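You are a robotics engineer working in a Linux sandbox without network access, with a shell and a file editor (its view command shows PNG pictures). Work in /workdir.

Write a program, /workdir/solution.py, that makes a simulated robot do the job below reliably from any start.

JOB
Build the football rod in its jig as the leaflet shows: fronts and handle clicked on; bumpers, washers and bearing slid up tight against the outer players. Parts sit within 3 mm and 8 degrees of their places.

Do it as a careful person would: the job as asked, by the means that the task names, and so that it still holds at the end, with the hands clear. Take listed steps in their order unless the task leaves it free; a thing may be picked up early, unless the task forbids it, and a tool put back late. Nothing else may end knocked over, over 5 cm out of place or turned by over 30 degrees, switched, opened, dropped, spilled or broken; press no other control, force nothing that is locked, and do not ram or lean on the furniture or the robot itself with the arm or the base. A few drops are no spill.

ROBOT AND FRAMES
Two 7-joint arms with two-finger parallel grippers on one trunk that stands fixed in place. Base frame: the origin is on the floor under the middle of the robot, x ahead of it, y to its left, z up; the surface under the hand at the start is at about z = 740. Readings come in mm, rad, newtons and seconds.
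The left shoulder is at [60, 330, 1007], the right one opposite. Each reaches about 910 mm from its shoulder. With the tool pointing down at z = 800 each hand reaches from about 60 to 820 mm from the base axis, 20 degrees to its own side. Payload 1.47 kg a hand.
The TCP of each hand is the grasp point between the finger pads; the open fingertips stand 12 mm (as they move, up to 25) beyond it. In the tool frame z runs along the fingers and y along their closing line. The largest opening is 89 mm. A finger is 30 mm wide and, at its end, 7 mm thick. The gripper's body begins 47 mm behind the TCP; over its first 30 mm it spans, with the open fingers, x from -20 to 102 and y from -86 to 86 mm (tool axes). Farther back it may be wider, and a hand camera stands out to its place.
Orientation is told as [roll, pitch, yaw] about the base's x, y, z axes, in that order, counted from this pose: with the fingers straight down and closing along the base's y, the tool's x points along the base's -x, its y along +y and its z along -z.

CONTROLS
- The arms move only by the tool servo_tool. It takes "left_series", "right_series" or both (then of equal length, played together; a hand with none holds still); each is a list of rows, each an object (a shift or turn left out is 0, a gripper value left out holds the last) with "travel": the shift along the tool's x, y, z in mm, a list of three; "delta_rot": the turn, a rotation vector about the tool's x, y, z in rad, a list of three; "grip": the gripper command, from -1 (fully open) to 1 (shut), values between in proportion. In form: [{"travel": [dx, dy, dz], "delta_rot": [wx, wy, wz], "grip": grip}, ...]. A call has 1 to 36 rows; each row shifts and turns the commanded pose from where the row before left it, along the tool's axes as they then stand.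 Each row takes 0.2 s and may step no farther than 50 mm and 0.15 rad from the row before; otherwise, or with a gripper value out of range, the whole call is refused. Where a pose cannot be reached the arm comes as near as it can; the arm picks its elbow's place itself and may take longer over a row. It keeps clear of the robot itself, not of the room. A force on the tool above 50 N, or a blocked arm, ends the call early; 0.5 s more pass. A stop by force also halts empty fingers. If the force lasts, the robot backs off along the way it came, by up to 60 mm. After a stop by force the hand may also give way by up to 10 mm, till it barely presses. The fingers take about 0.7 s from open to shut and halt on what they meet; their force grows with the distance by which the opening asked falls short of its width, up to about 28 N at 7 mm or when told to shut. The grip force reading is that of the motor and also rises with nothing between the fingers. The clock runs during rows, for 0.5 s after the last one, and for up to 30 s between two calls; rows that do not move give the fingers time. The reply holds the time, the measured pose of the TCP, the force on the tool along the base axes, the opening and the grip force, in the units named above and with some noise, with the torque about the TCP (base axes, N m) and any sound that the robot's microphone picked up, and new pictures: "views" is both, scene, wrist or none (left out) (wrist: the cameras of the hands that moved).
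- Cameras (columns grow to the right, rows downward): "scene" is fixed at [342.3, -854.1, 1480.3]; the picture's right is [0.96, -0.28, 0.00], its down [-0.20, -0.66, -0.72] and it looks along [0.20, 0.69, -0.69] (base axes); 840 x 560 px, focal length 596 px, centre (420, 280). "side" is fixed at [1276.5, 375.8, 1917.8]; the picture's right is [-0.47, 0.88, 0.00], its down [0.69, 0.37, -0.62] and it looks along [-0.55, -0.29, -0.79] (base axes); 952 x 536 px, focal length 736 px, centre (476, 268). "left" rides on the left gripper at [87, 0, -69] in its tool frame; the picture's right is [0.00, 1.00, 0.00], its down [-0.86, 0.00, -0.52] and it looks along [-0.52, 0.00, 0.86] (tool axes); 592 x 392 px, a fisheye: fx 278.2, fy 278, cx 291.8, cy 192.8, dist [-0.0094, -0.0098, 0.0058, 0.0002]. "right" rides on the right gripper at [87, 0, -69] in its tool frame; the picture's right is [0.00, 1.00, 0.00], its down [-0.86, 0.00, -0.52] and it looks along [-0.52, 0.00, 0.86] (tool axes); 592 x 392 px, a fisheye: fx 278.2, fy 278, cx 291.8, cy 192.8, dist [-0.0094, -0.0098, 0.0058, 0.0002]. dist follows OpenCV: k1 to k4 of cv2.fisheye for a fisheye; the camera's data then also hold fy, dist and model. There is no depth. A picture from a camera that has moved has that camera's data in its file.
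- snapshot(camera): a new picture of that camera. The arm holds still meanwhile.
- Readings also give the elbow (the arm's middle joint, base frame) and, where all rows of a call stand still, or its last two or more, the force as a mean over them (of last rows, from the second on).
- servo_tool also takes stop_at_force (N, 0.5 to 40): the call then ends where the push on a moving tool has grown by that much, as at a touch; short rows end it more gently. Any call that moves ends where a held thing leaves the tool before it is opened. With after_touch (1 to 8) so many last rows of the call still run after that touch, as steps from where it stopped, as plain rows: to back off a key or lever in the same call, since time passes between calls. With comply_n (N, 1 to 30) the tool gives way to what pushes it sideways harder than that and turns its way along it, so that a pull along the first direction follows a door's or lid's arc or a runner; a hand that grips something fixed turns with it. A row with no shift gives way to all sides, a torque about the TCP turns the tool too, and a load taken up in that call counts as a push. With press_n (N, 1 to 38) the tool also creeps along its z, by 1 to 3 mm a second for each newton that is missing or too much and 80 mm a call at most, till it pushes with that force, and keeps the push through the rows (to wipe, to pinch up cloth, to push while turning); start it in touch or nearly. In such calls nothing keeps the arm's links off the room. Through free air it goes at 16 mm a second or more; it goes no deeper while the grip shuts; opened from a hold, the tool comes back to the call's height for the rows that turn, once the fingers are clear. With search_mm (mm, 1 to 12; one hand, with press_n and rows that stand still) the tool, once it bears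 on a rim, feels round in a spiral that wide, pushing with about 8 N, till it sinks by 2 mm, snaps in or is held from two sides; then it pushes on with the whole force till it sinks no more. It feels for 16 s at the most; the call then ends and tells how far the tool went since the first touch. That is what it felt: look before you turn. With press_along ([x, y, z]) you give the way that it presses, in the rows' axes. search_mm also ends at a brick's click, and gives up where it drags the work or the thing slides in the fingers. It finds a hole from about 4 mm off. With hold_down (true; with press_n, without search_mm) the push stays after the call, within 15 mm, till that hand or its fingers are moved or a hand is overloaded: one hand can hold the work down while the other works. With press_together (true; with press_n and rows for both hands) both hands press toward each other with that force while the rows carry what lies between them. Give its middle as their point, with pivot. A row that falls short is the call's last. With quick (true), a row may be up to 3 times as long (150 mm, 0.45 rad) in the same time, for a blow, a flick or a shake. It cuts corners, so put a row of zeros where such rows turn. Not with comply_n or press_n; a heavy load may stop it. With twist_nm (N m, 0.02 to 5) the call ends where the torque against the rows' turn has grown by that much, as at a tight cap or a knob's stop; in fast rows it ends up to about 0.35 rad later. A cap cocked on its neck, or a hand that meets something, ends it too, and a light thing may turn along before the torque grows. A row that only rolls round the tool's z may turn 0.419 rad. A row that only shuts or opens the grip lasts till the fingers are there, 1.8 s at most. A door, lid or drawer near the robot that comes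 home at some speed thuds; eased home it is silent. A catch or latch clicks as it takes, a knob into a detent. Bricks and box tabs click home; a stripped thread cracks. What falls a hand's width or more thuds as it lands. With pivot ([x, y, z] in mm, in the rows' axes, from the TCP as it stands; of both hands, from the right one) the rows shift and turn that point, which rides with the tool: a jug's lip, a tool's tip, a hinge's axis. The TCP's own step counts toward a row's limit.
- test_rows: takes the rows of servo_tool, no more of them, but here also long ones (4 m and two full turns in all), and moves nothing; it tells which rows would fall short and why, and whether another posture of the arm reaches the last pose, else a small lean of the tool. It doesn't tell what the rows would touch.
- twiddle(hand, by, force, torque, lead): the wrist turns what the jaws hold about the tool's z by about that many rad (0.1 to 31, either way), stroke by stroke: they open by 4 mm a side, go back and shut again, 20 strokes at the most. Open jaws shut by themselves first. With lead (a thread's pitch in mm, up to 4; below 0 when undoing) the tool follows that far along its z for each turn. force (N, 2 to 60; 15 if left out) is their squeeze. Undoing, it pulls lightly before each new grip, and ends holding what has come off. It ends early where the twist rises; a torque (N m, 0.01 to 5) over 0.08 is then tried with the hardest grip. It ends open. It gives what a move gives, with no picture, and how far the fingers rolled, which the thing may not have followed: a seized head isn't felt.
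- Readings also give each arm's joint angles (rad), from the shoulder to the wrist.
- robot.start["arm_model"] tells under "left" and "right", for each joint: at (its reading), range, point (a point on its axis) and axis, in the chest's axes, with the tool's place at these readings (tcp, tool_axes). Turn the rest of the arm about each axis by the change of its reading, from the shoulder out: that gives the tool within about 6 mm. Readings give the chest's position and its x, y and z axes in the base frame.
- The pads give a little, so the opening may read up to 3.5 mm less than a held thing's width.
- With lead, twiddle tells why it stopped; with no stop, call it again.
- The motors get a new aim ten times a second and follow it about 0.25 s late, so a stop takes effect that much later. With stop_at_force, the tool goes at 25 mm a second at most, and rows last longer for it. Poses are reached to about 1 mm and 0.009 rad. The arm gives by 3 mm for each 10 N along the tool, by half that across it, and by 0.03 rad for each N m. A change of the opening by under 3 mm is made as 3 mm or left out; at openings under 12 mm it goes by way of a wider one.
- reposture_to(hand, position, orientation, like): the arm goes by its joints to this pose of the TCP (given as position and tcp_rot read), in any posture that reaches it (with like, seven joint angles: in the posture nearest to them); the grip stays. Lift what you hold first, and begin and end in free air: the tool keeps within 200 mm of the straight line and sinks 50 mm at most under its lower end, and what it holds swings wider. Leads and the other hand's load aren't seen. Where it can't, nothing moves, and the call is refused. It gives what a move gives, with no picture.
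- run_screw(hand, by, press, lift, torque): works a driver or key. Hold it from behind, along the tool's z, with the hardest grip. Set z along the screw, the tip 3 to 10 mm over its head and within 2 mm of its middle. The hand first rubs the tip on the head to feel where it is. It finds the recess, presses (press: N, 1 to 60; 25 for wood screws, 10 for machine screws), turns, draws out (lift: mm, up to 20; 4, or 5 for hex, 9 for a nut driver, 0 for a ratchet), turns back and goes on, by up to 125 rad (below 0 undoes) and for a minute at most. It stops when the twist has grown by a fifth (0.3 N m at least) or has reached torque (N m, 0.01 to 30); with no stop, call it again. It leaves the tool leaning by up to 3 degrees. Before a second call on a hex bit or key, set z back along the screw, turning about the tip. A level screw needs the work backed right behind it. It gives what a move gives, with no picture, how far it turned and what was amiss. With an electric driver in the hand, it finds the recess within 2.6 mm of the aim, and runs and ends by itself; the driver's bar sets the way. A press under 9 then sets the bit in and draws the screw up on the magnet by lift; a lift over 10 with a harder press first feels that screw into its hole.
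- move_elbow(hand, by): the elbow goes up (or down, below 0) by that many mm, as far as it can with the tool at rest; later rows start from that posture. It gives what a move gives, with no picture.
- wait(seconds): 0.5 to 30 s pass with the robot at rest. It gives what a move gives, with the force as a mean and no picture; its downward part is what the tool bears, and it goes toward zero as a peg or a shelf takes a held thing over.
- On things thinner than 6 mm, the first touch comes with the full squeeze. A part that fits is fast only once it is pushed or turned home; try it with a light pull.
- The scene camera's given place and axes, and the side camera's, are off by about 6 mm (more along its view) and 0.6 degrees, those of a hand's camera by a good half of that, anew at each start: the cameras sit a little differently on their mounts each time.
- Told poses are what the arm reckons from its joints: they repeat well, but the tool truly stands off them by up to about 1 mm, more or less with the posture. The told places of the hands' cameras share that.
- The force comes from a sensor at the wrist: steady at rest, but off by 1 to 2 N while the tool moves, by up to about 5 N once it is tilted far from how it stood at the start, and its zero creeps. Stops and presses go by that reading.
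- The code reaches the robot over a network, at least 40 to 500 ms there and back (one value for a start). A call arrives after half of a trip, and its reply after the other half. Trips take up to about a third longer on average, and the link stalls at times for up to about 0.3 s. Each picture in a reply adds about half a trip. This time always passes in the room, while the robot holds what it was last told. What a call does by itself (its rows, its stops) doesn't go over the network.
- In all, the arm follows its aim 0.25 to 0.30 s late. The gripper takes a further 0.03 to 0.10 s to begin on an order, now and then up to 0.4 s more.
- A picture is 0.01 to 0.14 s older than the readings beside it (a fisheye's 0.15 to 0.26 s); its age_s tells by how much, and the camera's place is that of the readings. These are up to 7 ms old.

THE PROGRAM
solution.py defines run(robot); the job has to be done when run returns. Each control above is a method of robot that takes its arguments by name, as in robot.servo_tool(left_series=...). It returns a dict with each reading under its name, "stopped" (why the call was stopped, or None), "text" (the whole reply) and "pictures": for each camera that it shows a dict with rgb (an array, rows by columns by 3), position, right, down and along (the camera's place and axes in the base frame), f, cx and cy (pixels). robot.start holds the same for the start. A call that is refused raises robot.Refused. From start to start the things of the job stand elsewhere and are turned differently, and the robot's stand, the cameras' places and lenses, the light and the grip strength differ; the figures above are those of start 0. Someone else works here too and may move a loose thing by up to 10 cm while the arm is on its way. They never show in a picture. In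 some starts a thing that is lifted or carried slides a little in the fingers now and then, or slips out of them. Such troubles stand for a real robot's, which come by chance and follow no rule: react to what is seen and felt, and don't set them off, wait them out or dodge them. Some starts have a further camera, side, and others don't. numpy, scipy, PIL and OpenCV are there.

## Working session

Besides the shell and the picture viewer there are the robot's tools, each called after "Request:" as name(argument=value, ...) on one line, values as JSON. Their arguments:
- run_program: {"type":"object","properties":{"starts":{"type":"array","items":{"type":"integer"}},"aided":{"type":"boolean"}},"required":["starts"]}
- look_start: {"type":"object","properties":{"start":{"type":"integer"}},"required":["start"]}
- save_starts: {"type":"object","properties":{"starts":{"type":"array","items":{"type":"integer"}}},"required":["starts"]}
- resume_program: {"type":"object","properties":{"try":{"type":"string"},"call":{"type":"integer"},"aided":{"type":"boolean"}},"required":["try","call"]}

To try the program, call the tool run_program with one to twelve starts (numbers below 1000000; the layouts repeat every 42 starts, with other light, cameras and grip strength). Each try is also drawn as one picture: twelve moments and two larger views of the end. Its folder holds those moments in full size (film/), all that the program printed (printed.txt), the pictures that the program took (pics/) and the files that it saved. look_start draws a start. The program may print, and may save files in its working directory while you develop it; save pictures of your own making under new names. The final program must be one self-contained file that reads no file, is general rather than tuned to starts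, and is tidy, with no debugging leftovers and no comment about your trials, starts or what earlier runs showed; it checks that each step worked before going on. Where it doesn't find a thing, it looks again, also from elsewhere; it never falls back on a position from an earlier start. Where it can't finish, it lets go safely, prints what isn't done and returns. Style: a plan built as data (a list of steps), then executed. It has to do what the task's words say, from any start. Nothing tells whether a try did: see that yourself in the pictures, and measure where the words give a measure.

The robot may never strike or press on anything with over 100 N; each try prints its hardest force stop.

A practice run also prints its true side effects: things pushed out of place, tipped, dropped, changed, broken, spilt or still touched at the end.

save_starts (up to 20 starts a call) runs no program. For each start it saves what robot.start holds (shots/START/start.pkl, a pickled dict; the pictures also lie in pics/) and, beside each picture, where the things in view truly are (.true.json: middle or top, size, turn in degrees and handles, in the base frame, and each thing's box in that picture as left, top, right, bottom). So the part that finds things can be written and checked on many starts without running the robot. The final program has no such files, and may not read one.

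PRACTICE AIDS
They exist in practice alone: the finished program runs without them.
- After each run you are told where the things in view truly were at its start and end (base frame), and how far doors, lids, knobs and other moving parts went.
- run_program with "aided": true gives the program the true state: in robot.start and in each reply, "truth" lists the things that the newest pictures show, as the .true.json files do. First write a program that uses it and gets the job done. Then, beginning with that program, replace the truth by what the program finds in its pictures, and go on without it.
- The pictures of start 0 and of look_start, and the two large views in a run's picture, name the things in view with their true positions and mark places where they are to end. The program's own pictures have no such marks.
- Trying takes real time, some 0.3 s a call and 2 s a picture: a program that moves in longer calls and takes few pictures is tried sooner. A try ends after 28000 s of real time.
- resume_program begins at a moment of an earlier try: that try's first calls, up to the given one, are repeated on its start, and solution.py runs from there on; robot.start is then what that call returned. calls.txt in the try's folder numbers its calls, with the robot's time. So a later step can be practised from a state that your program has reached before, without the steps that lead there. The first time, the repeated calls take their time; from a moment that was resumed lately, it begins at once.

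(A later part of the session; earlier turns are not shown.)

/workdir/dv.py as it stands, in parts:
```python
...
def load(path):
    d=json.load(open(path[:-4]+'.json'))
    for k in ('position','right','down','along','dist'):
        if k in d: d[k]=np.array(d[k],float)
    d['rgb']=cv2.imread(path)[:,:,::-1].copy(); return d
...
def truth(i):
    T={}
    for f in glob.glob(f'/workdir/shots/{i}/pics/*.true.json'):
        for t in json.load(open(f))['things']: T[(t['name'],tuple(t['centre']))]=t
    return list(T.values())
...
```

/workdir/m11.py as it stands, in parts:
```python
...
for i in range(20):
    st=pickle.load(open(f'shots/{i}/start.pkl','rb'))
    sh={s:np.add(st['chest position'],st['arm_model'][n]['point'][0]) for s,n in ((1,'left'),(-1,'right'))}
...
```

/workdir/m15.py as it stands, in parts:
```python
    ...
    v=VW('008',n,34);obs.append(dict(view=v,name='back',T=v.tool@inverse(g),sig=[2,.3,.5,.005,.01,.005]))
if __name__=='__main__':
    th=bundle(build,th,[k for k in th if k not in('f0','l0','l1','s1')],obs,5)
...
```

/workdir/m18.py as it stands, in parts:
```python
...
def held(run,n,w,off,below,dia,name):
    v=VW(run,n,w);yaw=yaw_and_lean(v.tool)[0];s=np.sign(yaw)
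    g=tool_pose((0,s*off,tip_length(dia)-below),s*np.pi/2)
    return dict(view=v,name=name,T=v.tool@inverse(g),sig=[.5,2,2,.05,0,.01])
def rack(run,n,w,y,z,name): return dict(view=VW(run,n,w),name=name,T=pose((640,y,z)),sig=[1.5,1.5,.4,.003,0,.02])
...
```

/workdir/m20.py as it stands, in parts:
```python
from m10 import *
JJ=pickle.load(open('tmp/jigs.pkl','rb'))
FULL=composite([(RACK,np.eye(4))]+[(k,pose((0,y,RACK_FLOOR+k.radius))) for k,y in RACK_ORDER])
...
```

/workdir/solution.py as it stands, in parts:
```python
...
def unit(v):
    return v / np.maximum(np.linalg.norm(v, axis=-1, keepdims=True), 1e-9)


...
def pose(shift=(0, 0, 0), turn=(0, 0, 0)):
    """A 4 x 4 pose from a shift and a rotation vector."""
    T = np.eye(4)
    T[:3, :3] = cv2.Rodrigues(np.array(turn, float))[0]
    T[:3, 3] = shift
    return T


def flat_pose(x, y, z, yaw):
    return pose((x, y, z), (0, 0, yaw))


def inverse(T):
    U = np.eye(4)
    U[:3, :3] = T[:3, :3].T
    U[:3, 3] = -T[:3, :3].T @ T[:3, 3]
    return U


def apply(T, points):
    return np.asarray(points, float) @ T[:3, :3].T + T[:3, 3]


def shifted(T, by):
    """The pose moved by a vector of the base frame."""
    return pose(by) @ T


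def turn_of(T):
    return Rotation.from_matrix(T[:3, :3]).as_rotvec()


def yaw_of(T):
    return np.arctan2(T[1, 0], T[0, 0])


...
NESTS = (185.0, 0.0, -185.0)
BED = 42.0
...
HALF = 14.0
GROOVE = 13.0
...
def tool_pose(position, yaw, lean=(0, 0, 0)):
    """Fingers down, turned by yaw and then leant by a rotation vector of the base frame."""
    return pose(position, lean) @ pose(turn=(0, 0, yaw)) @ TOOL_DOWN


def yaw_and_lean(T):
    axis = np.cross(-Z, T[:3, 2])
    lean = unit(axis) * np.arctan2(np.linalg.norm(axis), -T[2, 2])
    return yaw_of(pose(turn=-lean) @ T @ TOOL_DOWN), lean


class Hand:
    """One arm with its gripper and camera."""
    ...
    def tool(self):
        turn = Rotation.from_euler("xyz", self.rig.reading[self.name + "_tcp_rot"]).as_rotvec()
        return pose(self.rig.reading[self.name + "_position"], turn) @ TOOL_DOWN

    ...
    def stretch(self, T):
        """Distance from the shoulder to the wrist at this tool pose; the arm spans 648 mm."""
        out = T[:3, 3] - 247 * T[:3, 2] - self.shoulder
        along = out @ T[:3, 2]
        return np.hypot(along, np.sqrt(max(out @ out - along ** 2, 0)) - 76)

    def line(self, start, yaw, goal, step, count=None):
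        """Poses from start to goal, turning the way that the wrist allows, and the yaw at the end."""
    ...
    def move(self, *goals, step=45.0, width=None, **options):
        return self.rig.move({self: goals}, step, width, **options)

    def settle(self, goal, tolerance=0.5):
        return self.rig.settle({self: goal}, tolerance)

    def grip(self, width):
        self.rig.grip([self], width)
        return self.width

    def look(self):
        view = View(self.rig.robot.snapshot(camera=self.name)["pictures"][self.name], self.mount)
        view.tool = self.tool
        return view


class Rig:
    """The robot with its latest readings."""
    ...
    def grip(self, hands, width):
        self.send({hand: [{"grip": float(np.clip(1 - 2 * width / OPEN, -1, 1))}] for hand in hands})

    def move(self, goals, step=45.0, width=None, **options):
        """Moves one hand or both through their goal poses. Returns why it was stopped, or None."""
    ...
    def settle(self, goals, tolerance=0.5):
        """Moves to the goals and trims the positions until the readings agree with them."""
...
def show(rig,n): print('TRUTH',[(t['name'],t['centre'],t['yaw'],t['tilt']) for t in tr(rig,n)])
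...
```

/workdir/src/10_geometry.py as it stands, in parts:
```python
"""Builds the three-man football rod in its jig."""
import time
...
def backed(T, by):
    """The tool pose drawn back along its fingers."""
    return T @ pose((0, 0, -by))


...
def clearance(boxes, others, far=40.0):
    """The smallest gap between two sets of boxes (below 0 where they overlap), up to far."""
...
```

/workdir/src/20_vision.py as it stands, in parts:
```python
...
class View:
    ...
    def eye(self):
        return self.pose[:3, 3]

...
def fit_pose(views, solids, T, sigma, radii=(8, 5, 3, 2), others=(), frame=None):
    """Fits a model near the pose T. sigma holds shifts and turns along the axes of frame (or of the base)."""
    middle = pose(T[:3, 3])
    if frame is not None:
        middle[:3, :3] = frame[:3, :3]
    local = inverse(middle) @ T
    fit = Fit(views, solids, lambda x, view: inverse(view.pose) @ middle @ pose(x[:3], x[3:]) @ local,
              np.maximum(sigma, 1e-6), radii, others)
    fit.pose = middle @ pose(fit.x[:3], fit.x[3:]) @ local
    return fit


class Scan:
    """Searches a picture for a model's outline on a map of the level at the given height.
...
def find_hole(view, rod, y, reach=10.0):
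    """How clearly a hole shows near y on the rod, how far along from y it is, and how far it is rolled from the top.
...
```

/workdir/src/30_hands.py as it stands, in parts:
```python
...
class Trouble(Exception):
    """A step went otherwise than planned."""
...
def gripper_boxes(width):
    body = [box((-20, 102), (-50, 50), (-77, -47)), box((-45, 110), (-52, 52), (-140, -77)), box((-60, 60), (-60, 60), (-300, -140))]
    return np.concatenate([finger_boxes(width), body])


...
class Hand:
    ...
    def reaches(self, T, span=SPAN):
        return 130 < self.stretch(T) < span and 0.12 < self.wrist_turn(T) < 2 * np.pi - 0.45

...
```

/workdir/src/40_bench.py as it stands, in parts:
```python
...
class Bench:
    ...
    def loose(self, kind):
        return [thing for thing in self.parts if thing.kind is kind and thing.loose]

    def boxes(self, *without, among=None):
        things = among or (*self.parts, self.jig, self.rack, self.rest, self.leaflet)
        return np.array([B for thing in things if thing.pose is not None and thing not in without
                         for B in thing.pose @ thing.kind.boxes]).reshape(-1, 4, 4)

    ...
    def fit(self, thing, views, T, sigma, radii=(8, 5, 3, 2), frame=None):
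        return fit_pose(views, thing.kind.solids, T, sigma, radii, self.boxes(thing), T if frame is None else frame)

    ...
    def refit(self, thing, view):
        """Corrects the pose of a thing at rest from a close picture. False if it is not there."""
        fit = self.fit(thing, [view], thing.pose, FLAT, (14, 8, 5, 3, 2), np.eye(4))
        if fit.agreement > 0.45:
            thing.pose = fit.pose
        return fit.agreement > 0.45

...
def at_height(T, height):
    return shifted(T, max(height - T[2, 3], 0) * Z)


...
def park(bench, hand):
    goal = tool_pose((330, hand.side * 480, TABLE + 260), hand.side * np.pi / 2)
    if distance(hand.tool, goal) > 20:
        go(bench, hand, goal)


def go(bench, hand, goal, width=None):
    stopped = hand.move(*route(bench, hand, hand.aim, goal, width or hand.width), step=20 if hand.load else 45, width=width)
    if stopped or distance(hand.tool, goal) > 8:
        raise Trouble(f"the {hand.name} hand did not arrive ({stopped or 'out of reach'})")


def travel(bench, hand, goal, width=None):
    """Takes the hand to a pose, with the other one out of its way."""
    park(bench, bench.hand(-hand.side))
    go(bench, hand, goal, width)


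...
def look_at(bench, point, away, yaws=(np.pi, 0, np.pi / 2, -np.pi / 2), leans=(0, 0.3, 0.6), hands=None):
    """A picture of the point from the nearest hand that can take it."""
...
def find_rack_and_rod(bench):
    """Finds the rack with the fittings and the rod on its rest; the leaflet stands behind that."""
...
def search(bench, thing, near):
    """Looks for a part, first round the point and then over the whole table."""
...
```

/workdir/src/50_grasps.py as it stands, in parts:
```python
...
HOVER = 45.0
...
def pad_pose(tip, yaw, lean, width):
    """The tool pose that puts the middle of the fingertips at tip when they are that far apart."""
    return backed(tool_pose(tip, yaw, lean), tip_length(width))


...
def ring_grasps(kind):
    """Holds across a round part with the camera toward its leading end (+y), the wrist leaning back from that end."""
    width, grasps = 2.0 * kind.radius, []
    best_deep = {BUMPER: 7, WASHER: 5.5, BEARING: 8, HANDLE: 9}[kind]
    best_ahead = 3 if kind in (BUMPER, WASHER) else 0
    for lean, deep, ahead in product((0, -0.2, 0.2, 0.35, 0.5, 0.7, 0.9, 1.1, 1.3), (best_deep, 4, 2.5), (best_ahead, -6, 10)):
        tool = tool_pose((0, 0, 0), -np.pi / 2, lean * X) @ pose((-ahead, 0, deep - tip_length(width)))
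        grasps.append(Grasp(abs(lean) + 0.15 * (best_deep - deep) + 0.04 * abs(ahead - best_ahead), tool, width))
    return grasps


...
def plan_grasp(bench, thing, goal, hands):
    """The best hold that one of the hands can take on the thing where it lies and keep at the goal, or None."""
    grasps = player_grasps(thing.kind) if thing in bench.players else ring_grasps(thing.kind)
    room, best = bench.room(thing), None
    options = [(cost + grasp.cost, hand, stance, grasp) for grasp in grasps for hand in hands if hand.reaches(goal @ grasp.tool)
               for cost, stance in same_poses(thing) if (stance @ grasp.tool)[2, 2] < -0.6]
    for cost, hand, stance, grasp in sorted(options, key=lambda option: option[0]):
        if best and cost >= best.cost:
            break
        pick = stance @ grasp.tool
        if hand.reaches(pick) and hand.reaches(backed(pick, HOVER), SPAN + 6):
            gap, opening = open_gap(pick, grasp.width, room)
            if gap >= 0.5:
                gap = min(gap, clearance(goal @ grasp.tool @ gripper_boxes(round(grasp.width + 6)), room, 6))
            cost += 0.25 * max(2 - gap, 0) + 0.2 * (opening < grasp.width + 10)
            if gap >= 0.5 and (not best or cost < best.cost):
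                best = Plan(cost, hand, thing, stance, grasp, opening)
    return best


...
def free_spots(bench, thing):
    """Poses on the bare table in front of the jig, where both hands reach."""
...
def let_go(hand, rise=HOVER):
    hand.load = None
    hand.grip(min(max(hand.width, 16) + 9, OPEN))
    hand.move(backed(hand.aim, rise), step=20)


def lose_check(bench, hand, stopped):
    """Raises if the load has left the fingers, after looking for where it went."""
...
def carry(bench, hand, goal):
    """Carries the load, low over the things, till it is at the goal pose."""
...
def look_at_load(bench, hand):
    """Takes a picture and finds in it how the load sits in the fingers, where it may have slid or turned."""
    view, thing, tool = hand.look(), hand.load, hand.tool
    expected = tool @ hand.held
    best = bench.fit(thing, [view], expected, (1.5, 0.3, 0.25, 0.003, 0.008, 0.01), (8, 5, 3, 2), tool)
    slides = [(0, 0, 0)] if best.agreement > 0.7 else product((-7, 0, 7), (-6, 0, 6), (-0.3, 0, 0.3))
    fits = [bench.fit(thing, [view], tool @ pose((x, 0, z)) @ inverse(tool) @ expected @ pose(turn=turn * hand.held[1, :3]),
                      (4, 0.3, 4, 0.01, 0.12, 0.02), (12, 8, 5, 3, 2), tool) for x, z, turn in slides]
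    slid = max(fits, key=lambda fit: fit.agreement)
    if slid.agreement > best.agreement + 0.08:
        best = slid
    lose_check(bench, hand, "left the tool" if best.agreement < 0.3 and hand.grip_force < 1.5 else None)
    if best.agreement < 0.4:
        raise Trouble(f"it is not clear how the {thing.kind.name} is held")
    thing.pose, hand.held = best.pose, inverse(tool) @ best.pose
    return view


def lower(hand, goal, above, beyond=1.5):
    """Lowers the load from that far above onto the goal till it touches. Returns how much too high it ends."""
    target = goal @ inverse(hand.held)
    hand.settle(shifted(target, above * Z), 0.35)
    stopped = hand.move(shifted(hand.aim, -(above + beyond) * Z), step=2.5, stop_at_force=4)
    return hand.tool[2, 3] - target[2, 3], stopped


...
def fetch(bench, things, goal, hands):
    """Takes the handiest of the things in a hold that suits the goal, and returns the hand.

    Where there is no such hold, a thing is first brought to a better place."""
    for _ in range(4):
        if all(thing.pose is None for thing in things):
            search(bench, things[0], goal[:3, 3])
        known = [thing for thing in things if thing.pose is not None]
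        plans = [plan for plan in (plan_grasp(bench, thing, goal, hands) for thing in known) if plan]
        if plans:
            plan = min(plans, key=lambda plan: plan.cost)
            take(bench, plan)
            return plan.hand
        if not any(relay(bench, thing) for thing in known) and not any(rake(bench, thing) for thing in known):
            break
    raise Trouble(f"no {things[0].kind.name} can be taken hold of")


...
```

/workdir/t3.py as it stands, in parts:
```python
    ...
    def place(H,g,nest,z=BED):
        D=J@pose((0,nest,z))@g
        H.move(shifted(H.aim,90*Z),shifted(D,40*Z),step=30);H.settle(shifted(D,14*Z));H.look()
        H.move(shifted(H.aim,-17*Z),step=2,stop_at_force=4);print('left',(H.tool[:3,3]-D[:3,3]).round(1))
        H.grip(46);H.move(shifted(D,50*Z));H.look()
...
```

```bash
cd /workdir && python - <<'E'
s=open('src/20_vision.py').read()
s=s.replace('''sigma holds shifts and turns along the axes of frame (or of the base)."""
    middle = pose(T[:3, 3])
    if frame is not None:
        middle[:3, :3] = frame[:3, :3]
''','''sigma holds shifts along and turns about the axes of frame (or of T)."""
    middle = T if frame is None else frame
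''')
open('src/20_vision.py','w').write(s)
s=open('src/40_bench.py').read()
s=s.replace("self.boxes(thing), T if frame is None else frame)","self.boxes(thing), frame)").replace("(14, 8, 5, 3, 2), np.eye(4))","(14, 8, 5, 3, 2), pose(thing.pose[:3, 3]))")
open('src/40_bench.py','w').write(s)
s=open('src/50_grasps.py').read()
s=s.replace("best_ahead = 3 if kind in (BUMPER, WASHER) else 0","best_ahead = {BUMPER: 6, WASHER: 3, BEARING: 0, HANDLE: 0}[kind]")
s=s.replace("cost += 0.25 * max(2 - gap, 0) + 0.2 * (opening < grasp.width + 10)","cost += 0.25 * max(2 - gap, 0) + 0.2 * (opening < grasp.width + 10) + 0.0005 * hand.stretch(pick)")
s=s.replace("view, thing, tool = hand.look(), hand.load, hand.tool\n    expected = tool @ hand.held\n","view, thing, tool = hand.look(), hand.load, hand.tool\n    expected, pads = tool @ hand.held, backed(tool, -18)\n")
s=s.replace("(8, 5, 3, 2), tool)","(8, 5, 3, 2), pads)")
s=s.replace('''    fits = [bench.fit(thing, [view], tool @ pose((x, 0, z)) @ inverse(tool) @ expected @ pose(turn=turn * hand.held[1, :3]),
                      (4, 0.3, 4, 0.01, 0.12, 0.02), (12, 8, 5, 3, 2), tool) for x, z, turn in slides]''','''    fits = [bench.fit(thing, [view], pads @ pose((x, 0, z), turn * Y) @ inverse(pads) @ expected,
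                      (4, 0.3, 4, 0.01, 0.12, 0.02), (12, 8, 5, 3, 2), pads) for x, z, turn in slides]''')
s=s.replace('''        known = [thing for thing in things if thing.pose is not None]
''','''        known = [thing for thing in things if thing.pose is not None]
        known = [thing for thing in known if clearance(thing.pose @ thing.kind.boxes, goal @ thing.kind.boxes) < 5] or known
''')
open('src/50_grasps.py','w').write(s)
E
cat > src/60_steps.py <<'E'


# ---------------------------------------------------------------- pushing

class Push:
    """Drives a hand along a straight line against resistance, though the arm bends aside under load."""

    def __init__(self, hand, way, line=None):
        self.hand, self.way, self.zero = hand, way, hand.force
        self.line = hand.tool if line is None else line
        self.stopped = None

    @property
    def gone(self):
        return (self.hand.tool[:3, 3] - self.line[:3, 3]) @ self.way

    @property
    def force(self):
        return (self.zero - self.hand.force) @ self.way

    def step(self, by, **options):
        hand = self.hand
        aside = 0.6 * (self.line[:3, 3] - hand.tool[:3, 3]) + 0.2 * (hand.force - self.zero)
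        aim = pose(turn=0.6 * turn_of(self.line @ inverse(hand.tool))) @ hand.aim
        aim[:3, 3] = hand.aim[:3, 3] + aside + (by - aside @ self.way) * self.way
        self.stopped = hand.move(aim, step=max(2.0, abs(by) / 7), **options)

    def advance(self, length, most):
        """Goes on till it has gone that far, pushes with that force, or something snaps in or slips."""
        by, self.hand.rig.snapped = 3.0, False
        for _ in range(60):
            before, left = self.gone, length - self.gone
            if left < 0.5 or self.force > most or self.hand.rig.snapped or "left the tool" in (self.stopped or ""):
                return
            by = min(by, left + 0.5, 1 + (most - self.force) / 4 if by <= 3 else by)
            self.step(by, **({"stop_at_force": 6} if by > 4 else {}))
            by = float(np.clip(2.5 * (self.gone - before), 3, 45))

    def ease_off(self):
        for _ in range(8):
            if self.force > 1.5:
                self.step(-min(0.4 * self.force + 0.5, 8))


# ---------------------------------------------------------------- the players

NUDGES = [(0, 0), (0, 0), (1.2, 0), (-1.2, 0), (0, 1.2), (0, -1.2), (2.2, 0), (-2.2, 0)]


def lay_half(bench, kind, goal, above, seated):
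    """Lays a half on the goal from that far above it; it is to go down to within seated. Returns the hand and the half."""
    hand = fetch(bench, bench.loose(kind), goal, bench.rig.hands)
    thing = hand.load
    for nudge in NUDGES:
        carry(bench, hand, shifted(goal, 17 * Z))
        drift = bench.drift(look_at_load(bench, hand))
        high, stopped = lower(hand, drift @ goal @ pose((*nudge, 0)), above)
        lose_check(bench, hand, stopped)
        if high < seated:
            let_go(hand, 35)
            check_half(bench, hand, thing, goal)
            return hand, thing
    raise Trouble(f"the {kind.name} does not go down into its place")


def check_half(bench, hand, thing, goal):
    view = hand.look()
    goal_here = bench.drift(view) @ goal
    fit = bench.fit(thing, [view], goal_here, (2, 2, 1.5, 0.03, 0.03, 0.03))
    ends = [(-55, 0, 7), (55, 0, 7), (GROOVE, TORSO, 7)]
    off = np.abs(apply(fit.pose, ends) - apply(goal_here, ends)).max(0)
    if fit.agreement < 0.5 or np.any(off > (2.2, 2.2, 4)):
        search(bench, thing, goal[:3, 3])
        raise Trouble(f"the {thing.kind.name} does not lie in its place")
    thing.pose = goal


def seat_back(bench, nest):
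    _, back = lay_half(bench, BACK, bench.jig.pose @ pose((0, nest, BED)), 12, 3.5)
    back.loose = False


def click_front(bench, nest):
    goal = bench.jig.pose @ pose((0, nest, BED + HALF))
    hand, front = lay_half(bench, FRONT, goal, 8, 2.4)
    yaw, lean = yaw_and_lean(hand.tool)
    tops = [pad_pose(apply(goal, (10, 0, HALF + 1)), yaw, share * lean, 0) for share in (0, 0.5, 1)]
    top = next((T for T in tops if hand.reaches(T)), tops[-1])
    hand.move(shifted(top, 20 * Z), width=0)
    hand.settle(shifted(top, 7 * Z), 0.8)
    push = Push(hand, -Z)
    push.step(11, stop_at_force=4)
    push.advance(14, 45)
    clicked = bench.rig.snapped
    push.ease_off()
    hand.move(shifted(hand.aim, 35 * Z), width=50)
    check_half(bench, hand, front, goal)
    if not clicked:
        raise Trouble("the front did not click")
    front.loose = False


# ---------------------------------------------------------------- the rod

def rod_holds(bench, goal):
    """For both hands, tool poses in the rod's frame, each with a hole in front of its camera."""
    rod, room = bench.rod, bench.room(bench.rod)
    for lean in (0.3, 0.4, 0.2, 0.5, 0.1, 0, 0.6):
        holds = {hand: tool_pose((0, hole + 60 * hand.side, 0), hand.side * np.pi / 2, -lean * Y) @ pose((0, 0, -15))
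                 for hand, hole in zip(bench.rig.hands, HOLES[1:])}
        if all(hand.reaches(T @ hold) and clearance(T @ hold @ gripper_boxes(28), room, 3) > 0.5
               for hand, hold in holds.items() for T in (rod.pose, goal)):
            return holds
    raise Trouble("the hands cannot take hold of the rod")


def sight_rod(bench, hand, T, sigma):
    """Looks at the rod, expected at T, before a hand. Returns the view, the middle of its hole and that hole's roll."""
    view, y = hand.look(), HOLES[1 if hand.side > 0 else 2]
    frame = hand.tool
    frame[:3, 3] = apply(T, (0, y, 0))
    fit = bench.fit(bench.rod, [view], T, sigma, (12, 8, 5, 3, 2) if sigma[1] > 1 else (6, 3, 2), frame)
    score, shift, roll = find_hole(view, fit.pose, y)
    if fit.agreement < 0.35 or score < 0.38:
        raise Trouble("a hole of the rod is not where it should be")
    return view, apply(fit.pose, (0, y + shift, 0)), roll


def take_rod(bench, goal):
    rig, rod = bench.rig, bench.rod
    holds = rod_holds(bench, goal)
    for hand, hold in holds.items():
        go(bench, hand, backed(rod.pose @ hold, 40), 36)
    try:
        left, right = (sight_rod(bench, hand, rod.pose, (0, 4, 0.5, 0, 0.002, 0.01))[1] for hand in rig.hands)
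    except Trouble:
        find_rack_and_rod(bench)
        raise
    along = unit(left - right)
    across = unit(np.cross(along, Z))
    rod.pose = pose((left + right) / 2 - along * np.mean(HOLES[1:]))
    rod.pose[:3, :3] = np.c_[across, along, np.cross(across, along)]
    rig.settle({hand: backed(rod.pose @ hold, 24) for hand, hold in holds.items()}, 0.8)
    if rig.move({hand: [backed(hand.aim, -24)] for hand in holds}, 8, stop_at_force=5):
        rig.move({hand: [backed(hand.aim, HOVER)] for hand in holds})
        raise Trouble("the fingers met something beside the rod")
    rig.grip(rig.hands, 0)
    for hand in rig.hands:
        hand.load, hand.held = rod, inverse(hand.tool) @ rod.pose @ pose(turn=(0, 0, 0))
    move_rod(bench, [])


def move_rod(bench, poses, step=18, **options):
    """Moves the rod through the poses with both hands, and raises if one of them has lost it."""
    rig = bench.rig
    stopped = rig.move({hand: [T @ inverse(hand.held) for T in poses] for hand in rig.hands}, step, **options)
    if "left the tool" in (stopped or "") or any(not 11 < hand.width < 19 for hand in rig.hands):
        raise Trouble("the rod is not in both hands")
    return stopped


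def lay_rod(bench):
    rig, rod, goal = bench.rig, bench.rod, bench.jig.pose @ ROD_IN_JIG
    take_rod(bench, goal)
    move_rod(bench, [at_height(rod.pose, goal[2, 3] + 30), shifted(goal, 30 * Z)])
    for nudge in NUDGES:
        move_rod(bench, [shifted(goal, 16 * Z)])
        sights = [sight_rod(bench, hand, hand.tool @ hand.held, (0, 0.3, 1.5, 0, 0.005, 0.005)) for hand in rig.hands]
        roll = np.mean([sight[2] for sight in sights])
        misses = np.array([apply(bench.drift(view) @ goal, (0, y, 0)) - hole for (view, hole, _), y in zip(sights, HOLES[1:])])
        misses[:, 1] = misses[:, 1].mean()
        for hand, miss in zip(rig.hands, misses):
            hand.held = inverse(shifted(hand.tool, miss)) @ goal @ pose(turn=roll * (abs(roll) > 0.06) * Y)
        targets = {hand: goal @ pose((*nudge, 0)) @ inverse(hand.held) for hand in rig.hands}
        rig.settle({hand: shifted(T, 13 * Z) for hand, T in targets.items()}, 0.5)
        rig.move({hand: [shifted(hand.aim, -15 * Z)] for hand in rig.hands}, 2.5, stop_at_force=5)
        move_rod(bench, [])
        if all(hand.tool[2, 3] - T[2, 3] < 3 for hand, T in targets.items()):
            break
    else:
        raise Trouble("the rod does not go down over the pins")
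    for hand in rig.hands:
        hand.load = None
    rig.grip(rig.hands, 30)
    rig.move({hand: [backed(hand.aim, 40)] for hand in rig.hands}, 20)
    rod.pose, rod.loose = goal, False
    for hand, y in zip(rig.hands, HOLES[1:]):
        view, hole, _ = sight_rod(bench, hand, goal, (0, 1, 2, 0, 0.005, 0.005))
        if np.any(np.abs(apply(bench.drift(view) @ goal, (0, y, 0)) - hole) > (3, 3, 5)):
            raise Trouble("the rod does not lie over the pins")


# ---------------------------------------------------------------- the fittings

PROBES = [(0, 0), (0, 0), (0, 1.8), (0, -1.8), (1.8, 0), (-1.8, 0), (0, 3.4), (0, -3.4)]


def on_rod(rod, side, out):
    """The pose of a fitting that far out along one end of the rod, its leading end toward the players."""
    return rod @ pose((0, side * out, 0), (0, 0, np.pi * (side > 0)))


def out_of(rod, side, T):
    return side * apply(inverse(rod), T[:3, 3])[1]


def seat_of(kind, side):
    """How far out from the rod's middle a fitting belongs."""
    if kind is HANDLE:
        return ROD_END - 6.5
    stack = (BUMPER, WASHER, BEARING)
    inner = sum(2 * other.half_length for other in stack[:stack.index(kind)])
    return side * HOLES[0 if side > 0 else 2] + TORSO + inner + kind.half_length


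def start_on_rod(bench, hand):
    """Gets the load over the rod's end. Returns the push that does it and how far out that began."""
    thing, side, rod = hand.load, hand.side, bench.rod
    entry = ROD_END + thing.kind.half_length
    for x, z in PROBES:
        carry(bench, hand, on_rod(rod.pose, side, entry + 12))
        view = look_at_load(bench, hand)
        fit = bench.fit(rod, [view], rod.pose, (2, 2, 0.5, 0, 0, 0.003), (10, 6, 3, 2), on_rod(rod.pose, side, ROD_END))
        seen = fit.pose if fit.agreement > 0.45 else rod.pose
        start = on_rod(seen, side, entry + 4) @ pose((x, 0, z)) @ inverse(hand.held)
        hand.settle(start)
        push = Push(hand, -side * rod.pose[:3, 1], start)
        push.step(13, stop_at_force=4)
        lose_check(bench, hand, push.stopped)
        if push.gone > 8:
            return push, entry + 4
        hand.move(shifted(hand.aim, -(push.gone + 8) * push.way), step=8)
    raise Trouble(f"the {thing.kind.name} does not go over the rod's end")


def slide_home(push, kind, length):
    """Slides a fitting that far and then up tight, or till it snaps in."""
    push.advance(length - 4, 40)
    if not push.hand.rig.snapped and push.gone > length - 6:
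        push.advance(length + 4, 45 if kind is HANDLE else push.force + 5)


def thread(bench, kind, side):
    """Puts a fitting on one end of the rod and slides it as far as the hand can go. Returns it and whether it snapped."""
    hand, rod = bench.hand(side), bench.rod
    fetch(bench, bench.loose(kind), on_rod(rod.pose, side, ROD_END + kind.half_length + 12), [hand])
    thing = hand.load
    push, out = start_on_rod(bench, hand)
    length, room = out - seat_of(kind, side), bench.room(thing, rod)
    opened, palm = gripper_boxes(round(hand.width + 9)), gripper_boxes(round(hand.width))[6:]
    free = next((d - 5 for d in np.arange(14, length, 2) if clearance(shifted(push.line, d * push.way) @ opened, room, 1) < 0
                 or clearance(shifted(push.line, d * push.way) @ palm, bench.boxes(among=[rod]), 3) < 2), None)
    if free is None:
        slide_home(push, kind, length)
    else:
        push.advance(free, 40)
    snapped = bench.rig.snapped
    push.ease_off()
    thing.pose = on_rod(rod.pose, side, out - push.gone)
    let_go(hand)
    return thing, snapped


def shove(bench, thing, side):
    """Pushes a fitting along the rod to its place from behind, with the fingers astride the rod. True if it snapped."""
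    hand, rod, kind = bench.hand(side), bench.rod, thing.kind
    out, width = out_of(rod.pose, side, thing.pose), 12.5 if kind is HANDLE else 21
    start = on_rod(rod.pose, side, out + kind.half_length + 19) @ pad_pose((0, 0, -7), -np.pi / 2, (0, 0, 0), width)
    travel(bench, hand, backed(start, HOVER), width)
    hand.settle(backed(start, 20))
    if hand.move(backed(hand.aim, -20), step=6, stop_at_force=2.5):
        hand.move(backed(hand.aim, HOVER))
        raise Trouble("the fingers did not get astride the rod")
    push = Push(hand, -side * rod.pose[:3, 1], start)
    slide_home(push, kind, out + 4 - seat_of(kind, side))
    snapped = bench.rig.snapped
    push.ease_off()
    thing.pose = on_rod(rod.pose, side, min(out, out + 4 - push.gone))
    hand.move(shifted(hand.aim, -3 * push.way), shifted(hand.aim, HOVER * Z - 3 * push.way), step=20)
    return snapped


def gap_of(bench, thing, side):
    """Looks from above at a fitting on the rod and returns how far it is from its place."""
    rod, kind = bench.rod, thing.kind
    view = look_at(bench, thing.pose[:3, 3], 150, hands=[bench.hand(side)])
    seen = bench.drift(view) @ rod.pose
    out, seat = out_of(rod.pose, side, thing.pose), seat_of(kind, side)
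    for starts in ((out, out + 3), np.arange(seat, ROD_END + kind.half_length, 4)):
        fit = max((bench.fit(thing, [view], on_rod(seen, side, start), (1, 2, 0.5, 0.02, 0, 0.02), (6, 3, 2)) for start in starts),
                  key=lambda fit: fit.agreement * (fit.count > 20))
        if fit.agreement > 0.6:
            thing.pose = on_rod(rod.pose, side, out_of(seen, side, fit.pose))
            return out_of(seen, side, fit.pose) - seat
    thing.loose = True
    search(bench, thing, thing.pose[:3, 3])
    raise Trouble(f"the {kind.name} is not on the rod")


def threaded(bench, kind, side):
    """The fitting of that kind that is on that end of the rod, or None."""
    return next((thing for thing in bench.fittings
                 if thing.kind is kind and not thing.loose and out_of(bench.rod.pose, side, thing.pose) > 0), None)


def fit_ring(bench, kind, side):
    thing = threaded(bench, kind, side) or thread(bench, kind, side)[0]
    thing.loose = False
    for _ in range(3):
        if gap_of(bench, thing, side) < 1.5:
            return
        shove(bench, thing, side)
    raise Trouble(f"the {kind.name} does not go up tight")


def click_handle(bench):
    handle, snapped = threaded(bench, HANDLE, -1), False
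    if not handle:
        handle, snapped = thread(bench, HANDLE, -1)
        handle.loose = False
    gap_of(bench, handle, -1)
    if not snapped and not shove(bench, handle, -1):
        raise Trouble("the handle did not click")
E
cat > src/70_plan.py <<'E'


# ---------------------------------------------------------------- the plan

LEFT, RIGHT = 1, -1
ATTEMPTS = 8
Step = namedtuple("Step", "name action arguments")
PLAN = [
    Step("find the jig", find_jig, ()),
    Step("learn the left camera", calibrate, (LEFT,)),
    Step("learn the right camera", calibrate, (RIGHT,)),
    Step("find the rack and the rod", find_rack_and_rod, ()),
    Step("find the backs", find_players, (BACK, RIGHT)),
    Step("find the fronts", find_players, (FRONT, LEFT)),
    Step("lay the left back in its nest", seat_back, (NESTS[0],)),
    Step("lay the middle back in its nest", seat_back, (NESTS[1],)),
    Step("lay the right back in its nest", seat_back, (NESTS[2],)),
    Step("lay the rod over the pins", lay_rod, ()),
    Step("click the right front on", click_front, (NESTS[2],)),
    Step("click the middle front on", click_front, (NESTS[1],)),
    Step("click the left front on", click_front, (NESTS[0],)),
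    Step("slide the left bumper on", fit_ring, (BUMPER, LEFT)),
    Step("slide the right bumper on", fit_ring, (BUMPER, RIGHT)),
    Step("slide the left washer on", fit_ring, (WASHER, LEFT)),
    Step("slide the right washer on", fit_ring, (WASHER, RIGHT)),
    Step("slide the bearing on", fit_ring, (BEARING, RIGHT)),
    Step("click the handle on", click_handle, ()),
    Step("see that the right side is still tight", fit_ring, (BEARING, RIGHT)),
    Step("see that the left side is still tight", fit_ring, (WASHER, LEFT)),
]


def empty_hands(bench):
    """Lowers whatever the hands hold till it touches, and lets go."""
    rig = bench.rig
    holding = [hand for hand in rig.hands if hand.load]
    if holding:
        rig.move({hand: [shifted(hand.aim, -120 * Z)] for hand in holding}, 5, stop_at_force=4)
    for hand in holding:
        let_go(hand)


def perform(bench, step):
    """Does a step, trying again from what is then seen if it goes wrong. False if it stays undone."""
    for _ in range(ATTEMPTS):
        try:
            step.action(bench, *step.arguments)
            return True
        except Trouble as trouble:
            print(f"{step.name}: {trouble}")
            empty_hands(bench)
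    return False


def run(robot):
    bench = Bench(robot)
    undone = list(PLAN)
    while undone and perform(bench, undone[0]):
        undone.pop(0)
    for hand in bench.rig.hands:
        park(bench, hand)
    print("Not done: " + "; ".join(step.name for step in undone) if undone else "The football rod is built.")
E
cat > devlog.py <<'E'


# ---- development logging
import sys as _sys, pickle as _pickle, traceback as _tb
_N=[0];_B=[None];_P=[0]
class _Count:
    def __init__(s,r): s.r=r;s.start=r.start;s.Refused=r.Refused
    def __getattr__(s,k):
        f=getattr(s.r,k)
        def g(**a):
            _N[0]+=1;r=f(**a);_P[0]+=len(r.get('pictures') or {});return r
        return g
_send=Rig.send
def _logsend(self,series,**o):
    r=_send(self,series,**o);R=self.reading
    snd=[l[:110] for l in R['text'].split('\n') if l.split(':')[0] not in ('time_s','chest position','chest axes') and not l.startswith(('left','right','truth'))]
    for h in series:
        y,l=yaw_and_lean(h.tool)
        print(f"    #{_N[0]} {R['time_s']:.0f}s {h.name[0]} n={len(series[h])} {'saf' if o else ''} p={R[h.name+'_position']} yaw={y:.2f} lean={l[:2].round(2)} w={h.width} g={h.grip_force} F={R[h.name+'_wrist_force']}",snd or '')
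    return r
Rig.send=_logsend
_look=Hand.look
def _loglook(self):
    v=_look(self);print(f"  look #{_N[0]} {self.name} by {_sys._getframe(1).f_code.co_name}/{_sys._getframe(2).f_code.co_name} w={self.width}")
    _VIEWS.append((_N[0],self.name,self.width,self.tool,self.mount,self.balance,[(t.kind.name,t.pose) for t in _things()],self.held if self.load else None));return v
_VIEWS=[]
Hand.look=_loglook
def _things(): b=_B[0];return [*b.parts,b.jig,b.rack,b.rest,b.leaflet]
def _truth(thing,T):
    ts=[t for t in _B[0].rig.reading.get('truth',[]) if t['name'].endswith(thing.kind.name)]
    if not ts: return ''
    c=apply(T,(0,0,7 if thing.kind in (BACK,FRONT) else 0));t=min(ts,key=lambda t:np.linalg.norm(c-t['centre']))
    return f"truth {t['centre']} yaw {t['yaw']} tilt {t['tilt']} err {(c-t['centre']).round(1)}"
_fit=Bench.fit
def _logfit(self,thing,views,T,sigma,*a,**k):
    f=_fit(self,thing,views,T,sigma,*a,**k);who=_sys._getframe(1);who=who.f_back if who.f_code.co_name[0]=='<' else who
    many=who.f_code.co_name in('calibrate','examine')
    if not many or f.agreement>.55 and who.f_code.co_name=='examine': print(f"  fit {thing.kind.name} in {who.f_code.co_name} a={f.agreement:.2f}/{f.count} d={f.x[:3].round(1)} {np.degrees(f.x[3:]).round(1)} at {f.pose[:3,3].round(1)}",_truth(thing,f.pose))
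    return f
Bench.fit=_logfit
def _wrap(name,show):
    f=globals()[name]
    def g(*a,**k):
        t=time.process_time();r=f(*a,**k);print(f"  {name}: {show(r,*a)} ({time.process_time()-t:.1f}s)");return r
    globals()[name]=g
_wrap('lower',lambda r,*a:f"high {r[0]:.1f}")
_wrap('find_hole',lambda r,*a:np.round(r,2))
_wrap('gap_of',lambda r,*a:round(r,1))
_wrap('plan_grasp',lambda r,*a:r and f"{r.hand.name} {r.thing.kind.name} {r.thing.pose[:2,3].round()} cost {r.cost:.2f} tool {r.grasp.tool[:3,3].round()} {yaw_and_lean(r.grasp.tool)[1].round(2)} yaw {yaw_and_lean(r.grasp.tool)[0]:.1f} open {r.opening}")
for _n in ('relay','rake','examine'): _wrap(_n,lambda r,*a:r)
_srun=Scan.run
def _logscan(self,*a):
    t=time.process_time();r=_srun(self,*a)
    if _sys._getframe(1).f_code.co_name!='examine': print(f"  scan in {_sys._getframe(1).f_code.co_name}",[(round(float(s),2),*T[:2,3].round().tolist()) for s,T in r[:5]],f"{time.process_time()-t:.1f}s")
    return r
Scan.run=_logscan
_STATES={}
def _state(b):
    return dict(things=[(None if t.pose is None else t.pose.tolist(),t.loose) for t in _things()],hands=[(h.mount.tolist(),h.balance.tolist(),h.aim.tolist(),float(h.yaw)) for h in b.rig.hands])
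def _dump():
    _pickle.dump(dict(states=_STATES,views=_VIEWS),open('dev.pkl','wb'))
_perform=perform
def perform(bench,step):
    _B[0]=bench;i=next(i for i,s in enumerate(_PLAN) if s is step)
    print(f"STEP {i} {step.name} after call {_N[0]} t={bench.rig.reading['time_s']:.0f} cpu={time.process_time():.0f}");_STATES[i]=(_N[0],_state(bench));_dump()
    if i>=_STOP: return False
    r=_perform(bench,step)
    if step.action is calibrate:
        h=bench.hand(*step.arguments);print('  mount',h.mount[:3,3].round(2),turn_of(h.mount).round(4),'jig',bench.jig.pose[:3,3].round(2),round(yaw_of(bench.jig.pose),4))
    return r
_PLAN=list(PLAN);_STOP=99;_RESUME=None
_Bench=Bench
def Bench(robot):
    if _RESUME:
        robot.start['arm_model']={'left':{'point':[[60,330,0]]},'right':{'point':[[60,-330,0]]}}
        robot.start['pictures']={k:{'rgb':np.full((8,8,3),99)} for k in('left','right')}
    b=_B[0]=_Bench(robot)
    if _RESUME:
        i,(_N[0],st)=_RESUME;del PLAN[:i]
        for t,(p,l) in zip(_things(),st['things']): t.pose,t.loose=None if p is None else np.array(p),l
        for h,(m,ba,a,y) in zip(b.rig.hands,st['hands']): h.mount,h.balance,h.aim,h.yaw=np.array(m),np.array(ba,np.float32),np.array(a),y
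    return b
_run=run
def run(robot):
    np.set_printoptions(suppress=True)
    try: _run(_Count(robot))
    except Exception: print(_tb.format_exc())
    _dump()
E
cat > mkdev.py <<'E'
"""mkdev.py [stop=N] [resume=run:step] [extra=file]: builds a logging solution.py"""
import sys,glob,pickle
s=''.join(open(f).read() for f in sorted(glob.glob('/workdir/src/[0-9]*.py')))+open('/workdir/devlog.py').read()
for a in sys.argv[1:]:
    k,v=a.split('=')
    if k=='stop': s+=f'_STOP={v}\n'
    if k=='extra': s+=open(v).read()
    if k=='resume':
        r,i=v.split(':');d=glob.glob(f'/workdir/runs/{r}_*')[0];st=pickle.load(open(glob.glob(d+'/**/dev.pkl',recursive=True)[0],'rb'))['states'][int(i)]
        s+=f'_RESUME=({i},{st!r})\n';print('resume',d,'call',st[0])
open('/workdir/solution.py','w').write(s);compile(s,'s','exec')
E
cat > m22.py <<'E'
# offline: planner on the true layouts
from dv2 import *
import time,sys
JJ=pickle.load(open('tmp/jigs.pkl','rb'))
class R: pass
def bench_of(i):
    r=R();r.start=pickle.load(open(f'shots/{i}/start.pkl','rb'));b=Bench(r);T=truth(i)
    def tt(n): return sorted([t for t in T if t['name'].endswith(n)],key=lambda t:-t['centre'][1])
    b.jig.pose=JJ[i].copy();b.jig.pose[0,3]=531 if JJ[i][0,3]<555 else 581
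    for k,ts in ((BACK,tt('back')),(FRONT,tt('front'))):
        for th,t in zip(b.loose(k),ts): th.pose=flat_pose(*t['centre'][:2],740,np.radians(t['yaw']+90))
    t=tt('football rod')[0];b.rod.pose=flat_pose(*t['centre'],np.radians(t['yaw']+180));b.rest.pose=b.leaflet.pose=shifted(b.rod.pose,-32*Z)
    t=tt('bearing')[0];b.rack.pose=flat_pose(*t['centre'][:2],740,np.radians(t['yaw']+180))@pose((0,30,0))
    for th,(_,s) in zip(b.fittings,RACK_SEATS): th.pose=b.rack.pose@s
    return b
def d(p): return f"{p.hand.name[0]}{p.cost:.1f}(s{p.grasp.tool[0,3]:.0f} l{np.linalg.norm(yaw_and_lean(p.stance@p.grasp.tool)[1]):.1f}/{np.linalg.norm(yaw_and_lean(p.grasp.tool)[1]):.1f})"
if __name__=='__main__':
  for i in range(20):
    b=bench_of(i);s=f'{i}:';t=time.time()
    def do(kind,goal,hands,seat=None):
        ps=[p for p in (plan_grasp(b,th,goal,hands) for th in b.loose(kind)) if p]
        if ps: p=min(ps,key=lambda p:p.cost);o=d(p)
        else:
            ps=[p for th in b.loose(kind) for spot in list(free_spots(b,th))[:4] for p in [plan_grasp(b,th,spot,b.rig.hands)] if p]
            if not ps: th=b.loose(kind)[0];th.loose=False;th.pose=goal;return ' NONE'
            p=ps[0];o='RELAY'+d(p)
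        p.thing.loose=False;p.thing.pose=goal if seat is None else seat;return ' '+o
    for y in NESTS: s+=do(BACK,b.jig.pose@pose((0,y,BED)),b.rig.hands)
    G=b.jig.pose@ROD_IN_JIG
    try: s+=f" rod{np.linalg.norm(yaw_and_lean(rod_holds(b,G)[b.rig.left])[1]):.1f}"
    except Trouble: s+=' NOROD'
    b.rod.pose=G
    for y in NESTS[::-1]: s+=do(FRONT,b.jig.pose@pose((0,y,56)),b.rig.hands)
    s+=' |'
    for k,sd in ((BUMPER,1),(BUMPER,-1),(WASHER,1),(WASHER,-1),(BEARING,-1),(HANDLE,-1)): s+=do(k,on_rod(G,sd,370+k.half_length+12),[b.hand(sd)],on_rod(G,sd,seat_of(k,sd))).replace('s0 ','').replace('s-0 ','').replace('l0.0/0.0','')
    print(s.replace(' l0.0/0.0','').replace('()',''),f'{time.time()-t:.0f}s')
E
python mkdev.py && python m22.py
```

```text
0: r0.3(s8) r0.4(s8) RELAYr1.4(s36) rod0.3 l0.4(s-12) l0.5(s-12) l0.9(s-12) | l0.3 r0.5 l0.4 r0.4 r0.3 r0.3 1s
1: r0.3(s8) r0.3(s8) r0.4(s8) rod0.3 l0.4(s-12) l0.5(s-12) l0.5(s-12) | l0.3 r0.3 l0.4 r0.4 r0.3 r0.3 1s
2: l0.4(s8) r0.3(s8) r0.4(s8) rod0.3 l0.4(s-12) l0.4(s-12) l0.5(s-12) | l0.3 r1.7(l0.5/0.5) l0.4 r1.4(l0.4/0.3) r0.5(l0.2/0.2) r0.3 1s
3: l0.4(s8) r0.4(s-8) r0.5(s-8) rod0.3 l0.4(s-12) l0.5(s-12) l0.5(s-12) | l0.3 r0.3 l0.4 r0.4 r0.3 r0.3 1s
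4: r0.3(s8) r0.3(s8) r0.4(s6) rod0.3 r0.8(s-12) l0.5(s-12) l0.5(s-12) | l0.3 r0.3 l0.4 r0.4 r0.3 r0.3 1s
5: r0.3(s8) r0.4(s8) r0.4(s8) rod0.3 l0.4(s-12) l0.5(s-12) l0.5(s-12) | l0.3 r0.7(l0.2/0.2) l0.4 r0.4 r0.3 r0.3 1s
6: r0.9(s-10 l0.2/0.2) r0.7(s8) r1.0(s-26) rod0.3 l0.5(s-12) l0.5(s-12) l0.8(s-12) | l0.3 r2.7(l0.9/0.9) l0.4 r0.4 r0.3 r0.5 1s
7: l0.4(s8) r0.3(s8) r0.4(s8) rod0.3 l1.1(s-12 l0.2/0.2) l0.5(s-12) l0.6(s-12) | l0.3 r0.7(l0.2/0.2) l0.4 r0.4 r0.3 r0.3 1s
8: l0.4(s8) r0.3(s8) r0.4(s8) rod0.3 l0.4(s-12) l0.4(s-12) l0.5(s-12) | l0.3 r1.0(l0.2/0.2) l0.4 r0.4 r0.3 r0.3 1s
9: l1.1(s-4 l0.2/0.2) r0.3(s8) r0.4(s8) rod0.3 l0.4(s-12) l0.4(s-12) l0.5(s-12) | l0.3 RELAYl0.3 l0.4 RELAYl0.7 r0.5(l0.2/0.0) r0.3 1s
10: r0.4(s8) r0.4(s8) r0.7(s8) rod0.3 l0.4(s-12) l0.5(s-12) l0.9(s-32) | l0.3 r0.3 l0.4 r0.4 r0.3 r0.3 1s
11: l0.4(s8) r0.3(s8) r0.4(s8) rod0.3 l0.4(s-12) l0.5(s-12) l0.6(s-12) | l0.3 r0.3 l0.4 r0.4 r0.3 r0.3 1s
12: l0.4(s8) r0.4(s8) r0.8(s8) rod0.3 l0.4(s-12) l0.5(s-12) NONE | l0.3 RELAYl0.3 l0.6 RELAYl1.4(l0.2/0.0) r1.1(l0.5/0.5) r0.3 2s
13: l0.4(s8) r0.4(s8) r0.4(s8) rod0.4 l0.5(s-12) l0.5(s-12) l1.2(s-26) | l0.3 r2.5(l0.7/0.7) l0.4 r1.2(l0.4/0.3) r0.5(l0.2/0.2) r0.3 1s
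14: l0.4(s8) r0.3(s8) r0.3(s8) rod0.3 l0.4(s-12) l0.4(s-12) l0.5(s-12) | l0.3 r0.7(l0.2/0.2) l0.4 r0.4 r0.3 r0.3 1s
15: l0.5(s8) r0.3(s8) r0.8(s8) rod0.3 l0.4(s-12) l0.5(s-12) l0.6(s-12) | l0.3 r2.4(l0.7/0.7) l0.4 RELAYl0.4 r0.5(l0.2/0.2) r0.3 1s
16: l0.7(s-16) r0.3(s8) r0.4(s8) rod0.3 l0.5(s-12) l0.5(s-12) l0.9(s-12) | l0.3 r1.4(l0.2/0.2) l0.4 r0.9(l0.2/0.2) r0.3 r0.3 1s
17: r0.3(s8) r0.3(s8) r0.4(s8) rod0.3 l0.4(s-12) l0.5(s-12) l0.5(s-12) | l0.3 r0.3 l0.4 r0.4 r0.3 r0.3 1s
18: l1.1(s-12 l0.2/0.2) r0.5(s8) r0.8(s8) rod0.3 l0.4(s-12) l0.8(s-12) l1.0(s-6 l0.2/0.2) | l0.3 r2.2(l0.7/0.7) l0.4 RELAYl0.7 r0.5(l0.2/0.0) r0.3 1s
19: r0.5(s-14) r0.4(s8) r0.4(s8) rod0.3 l1.0(s-12 l0.2/0.2) l0.5(s-12) l0.9(s-12) | l0.3 r0.7(l0.2/0.2) l0.6 r0.4 r0.3 r0.3 1s
```

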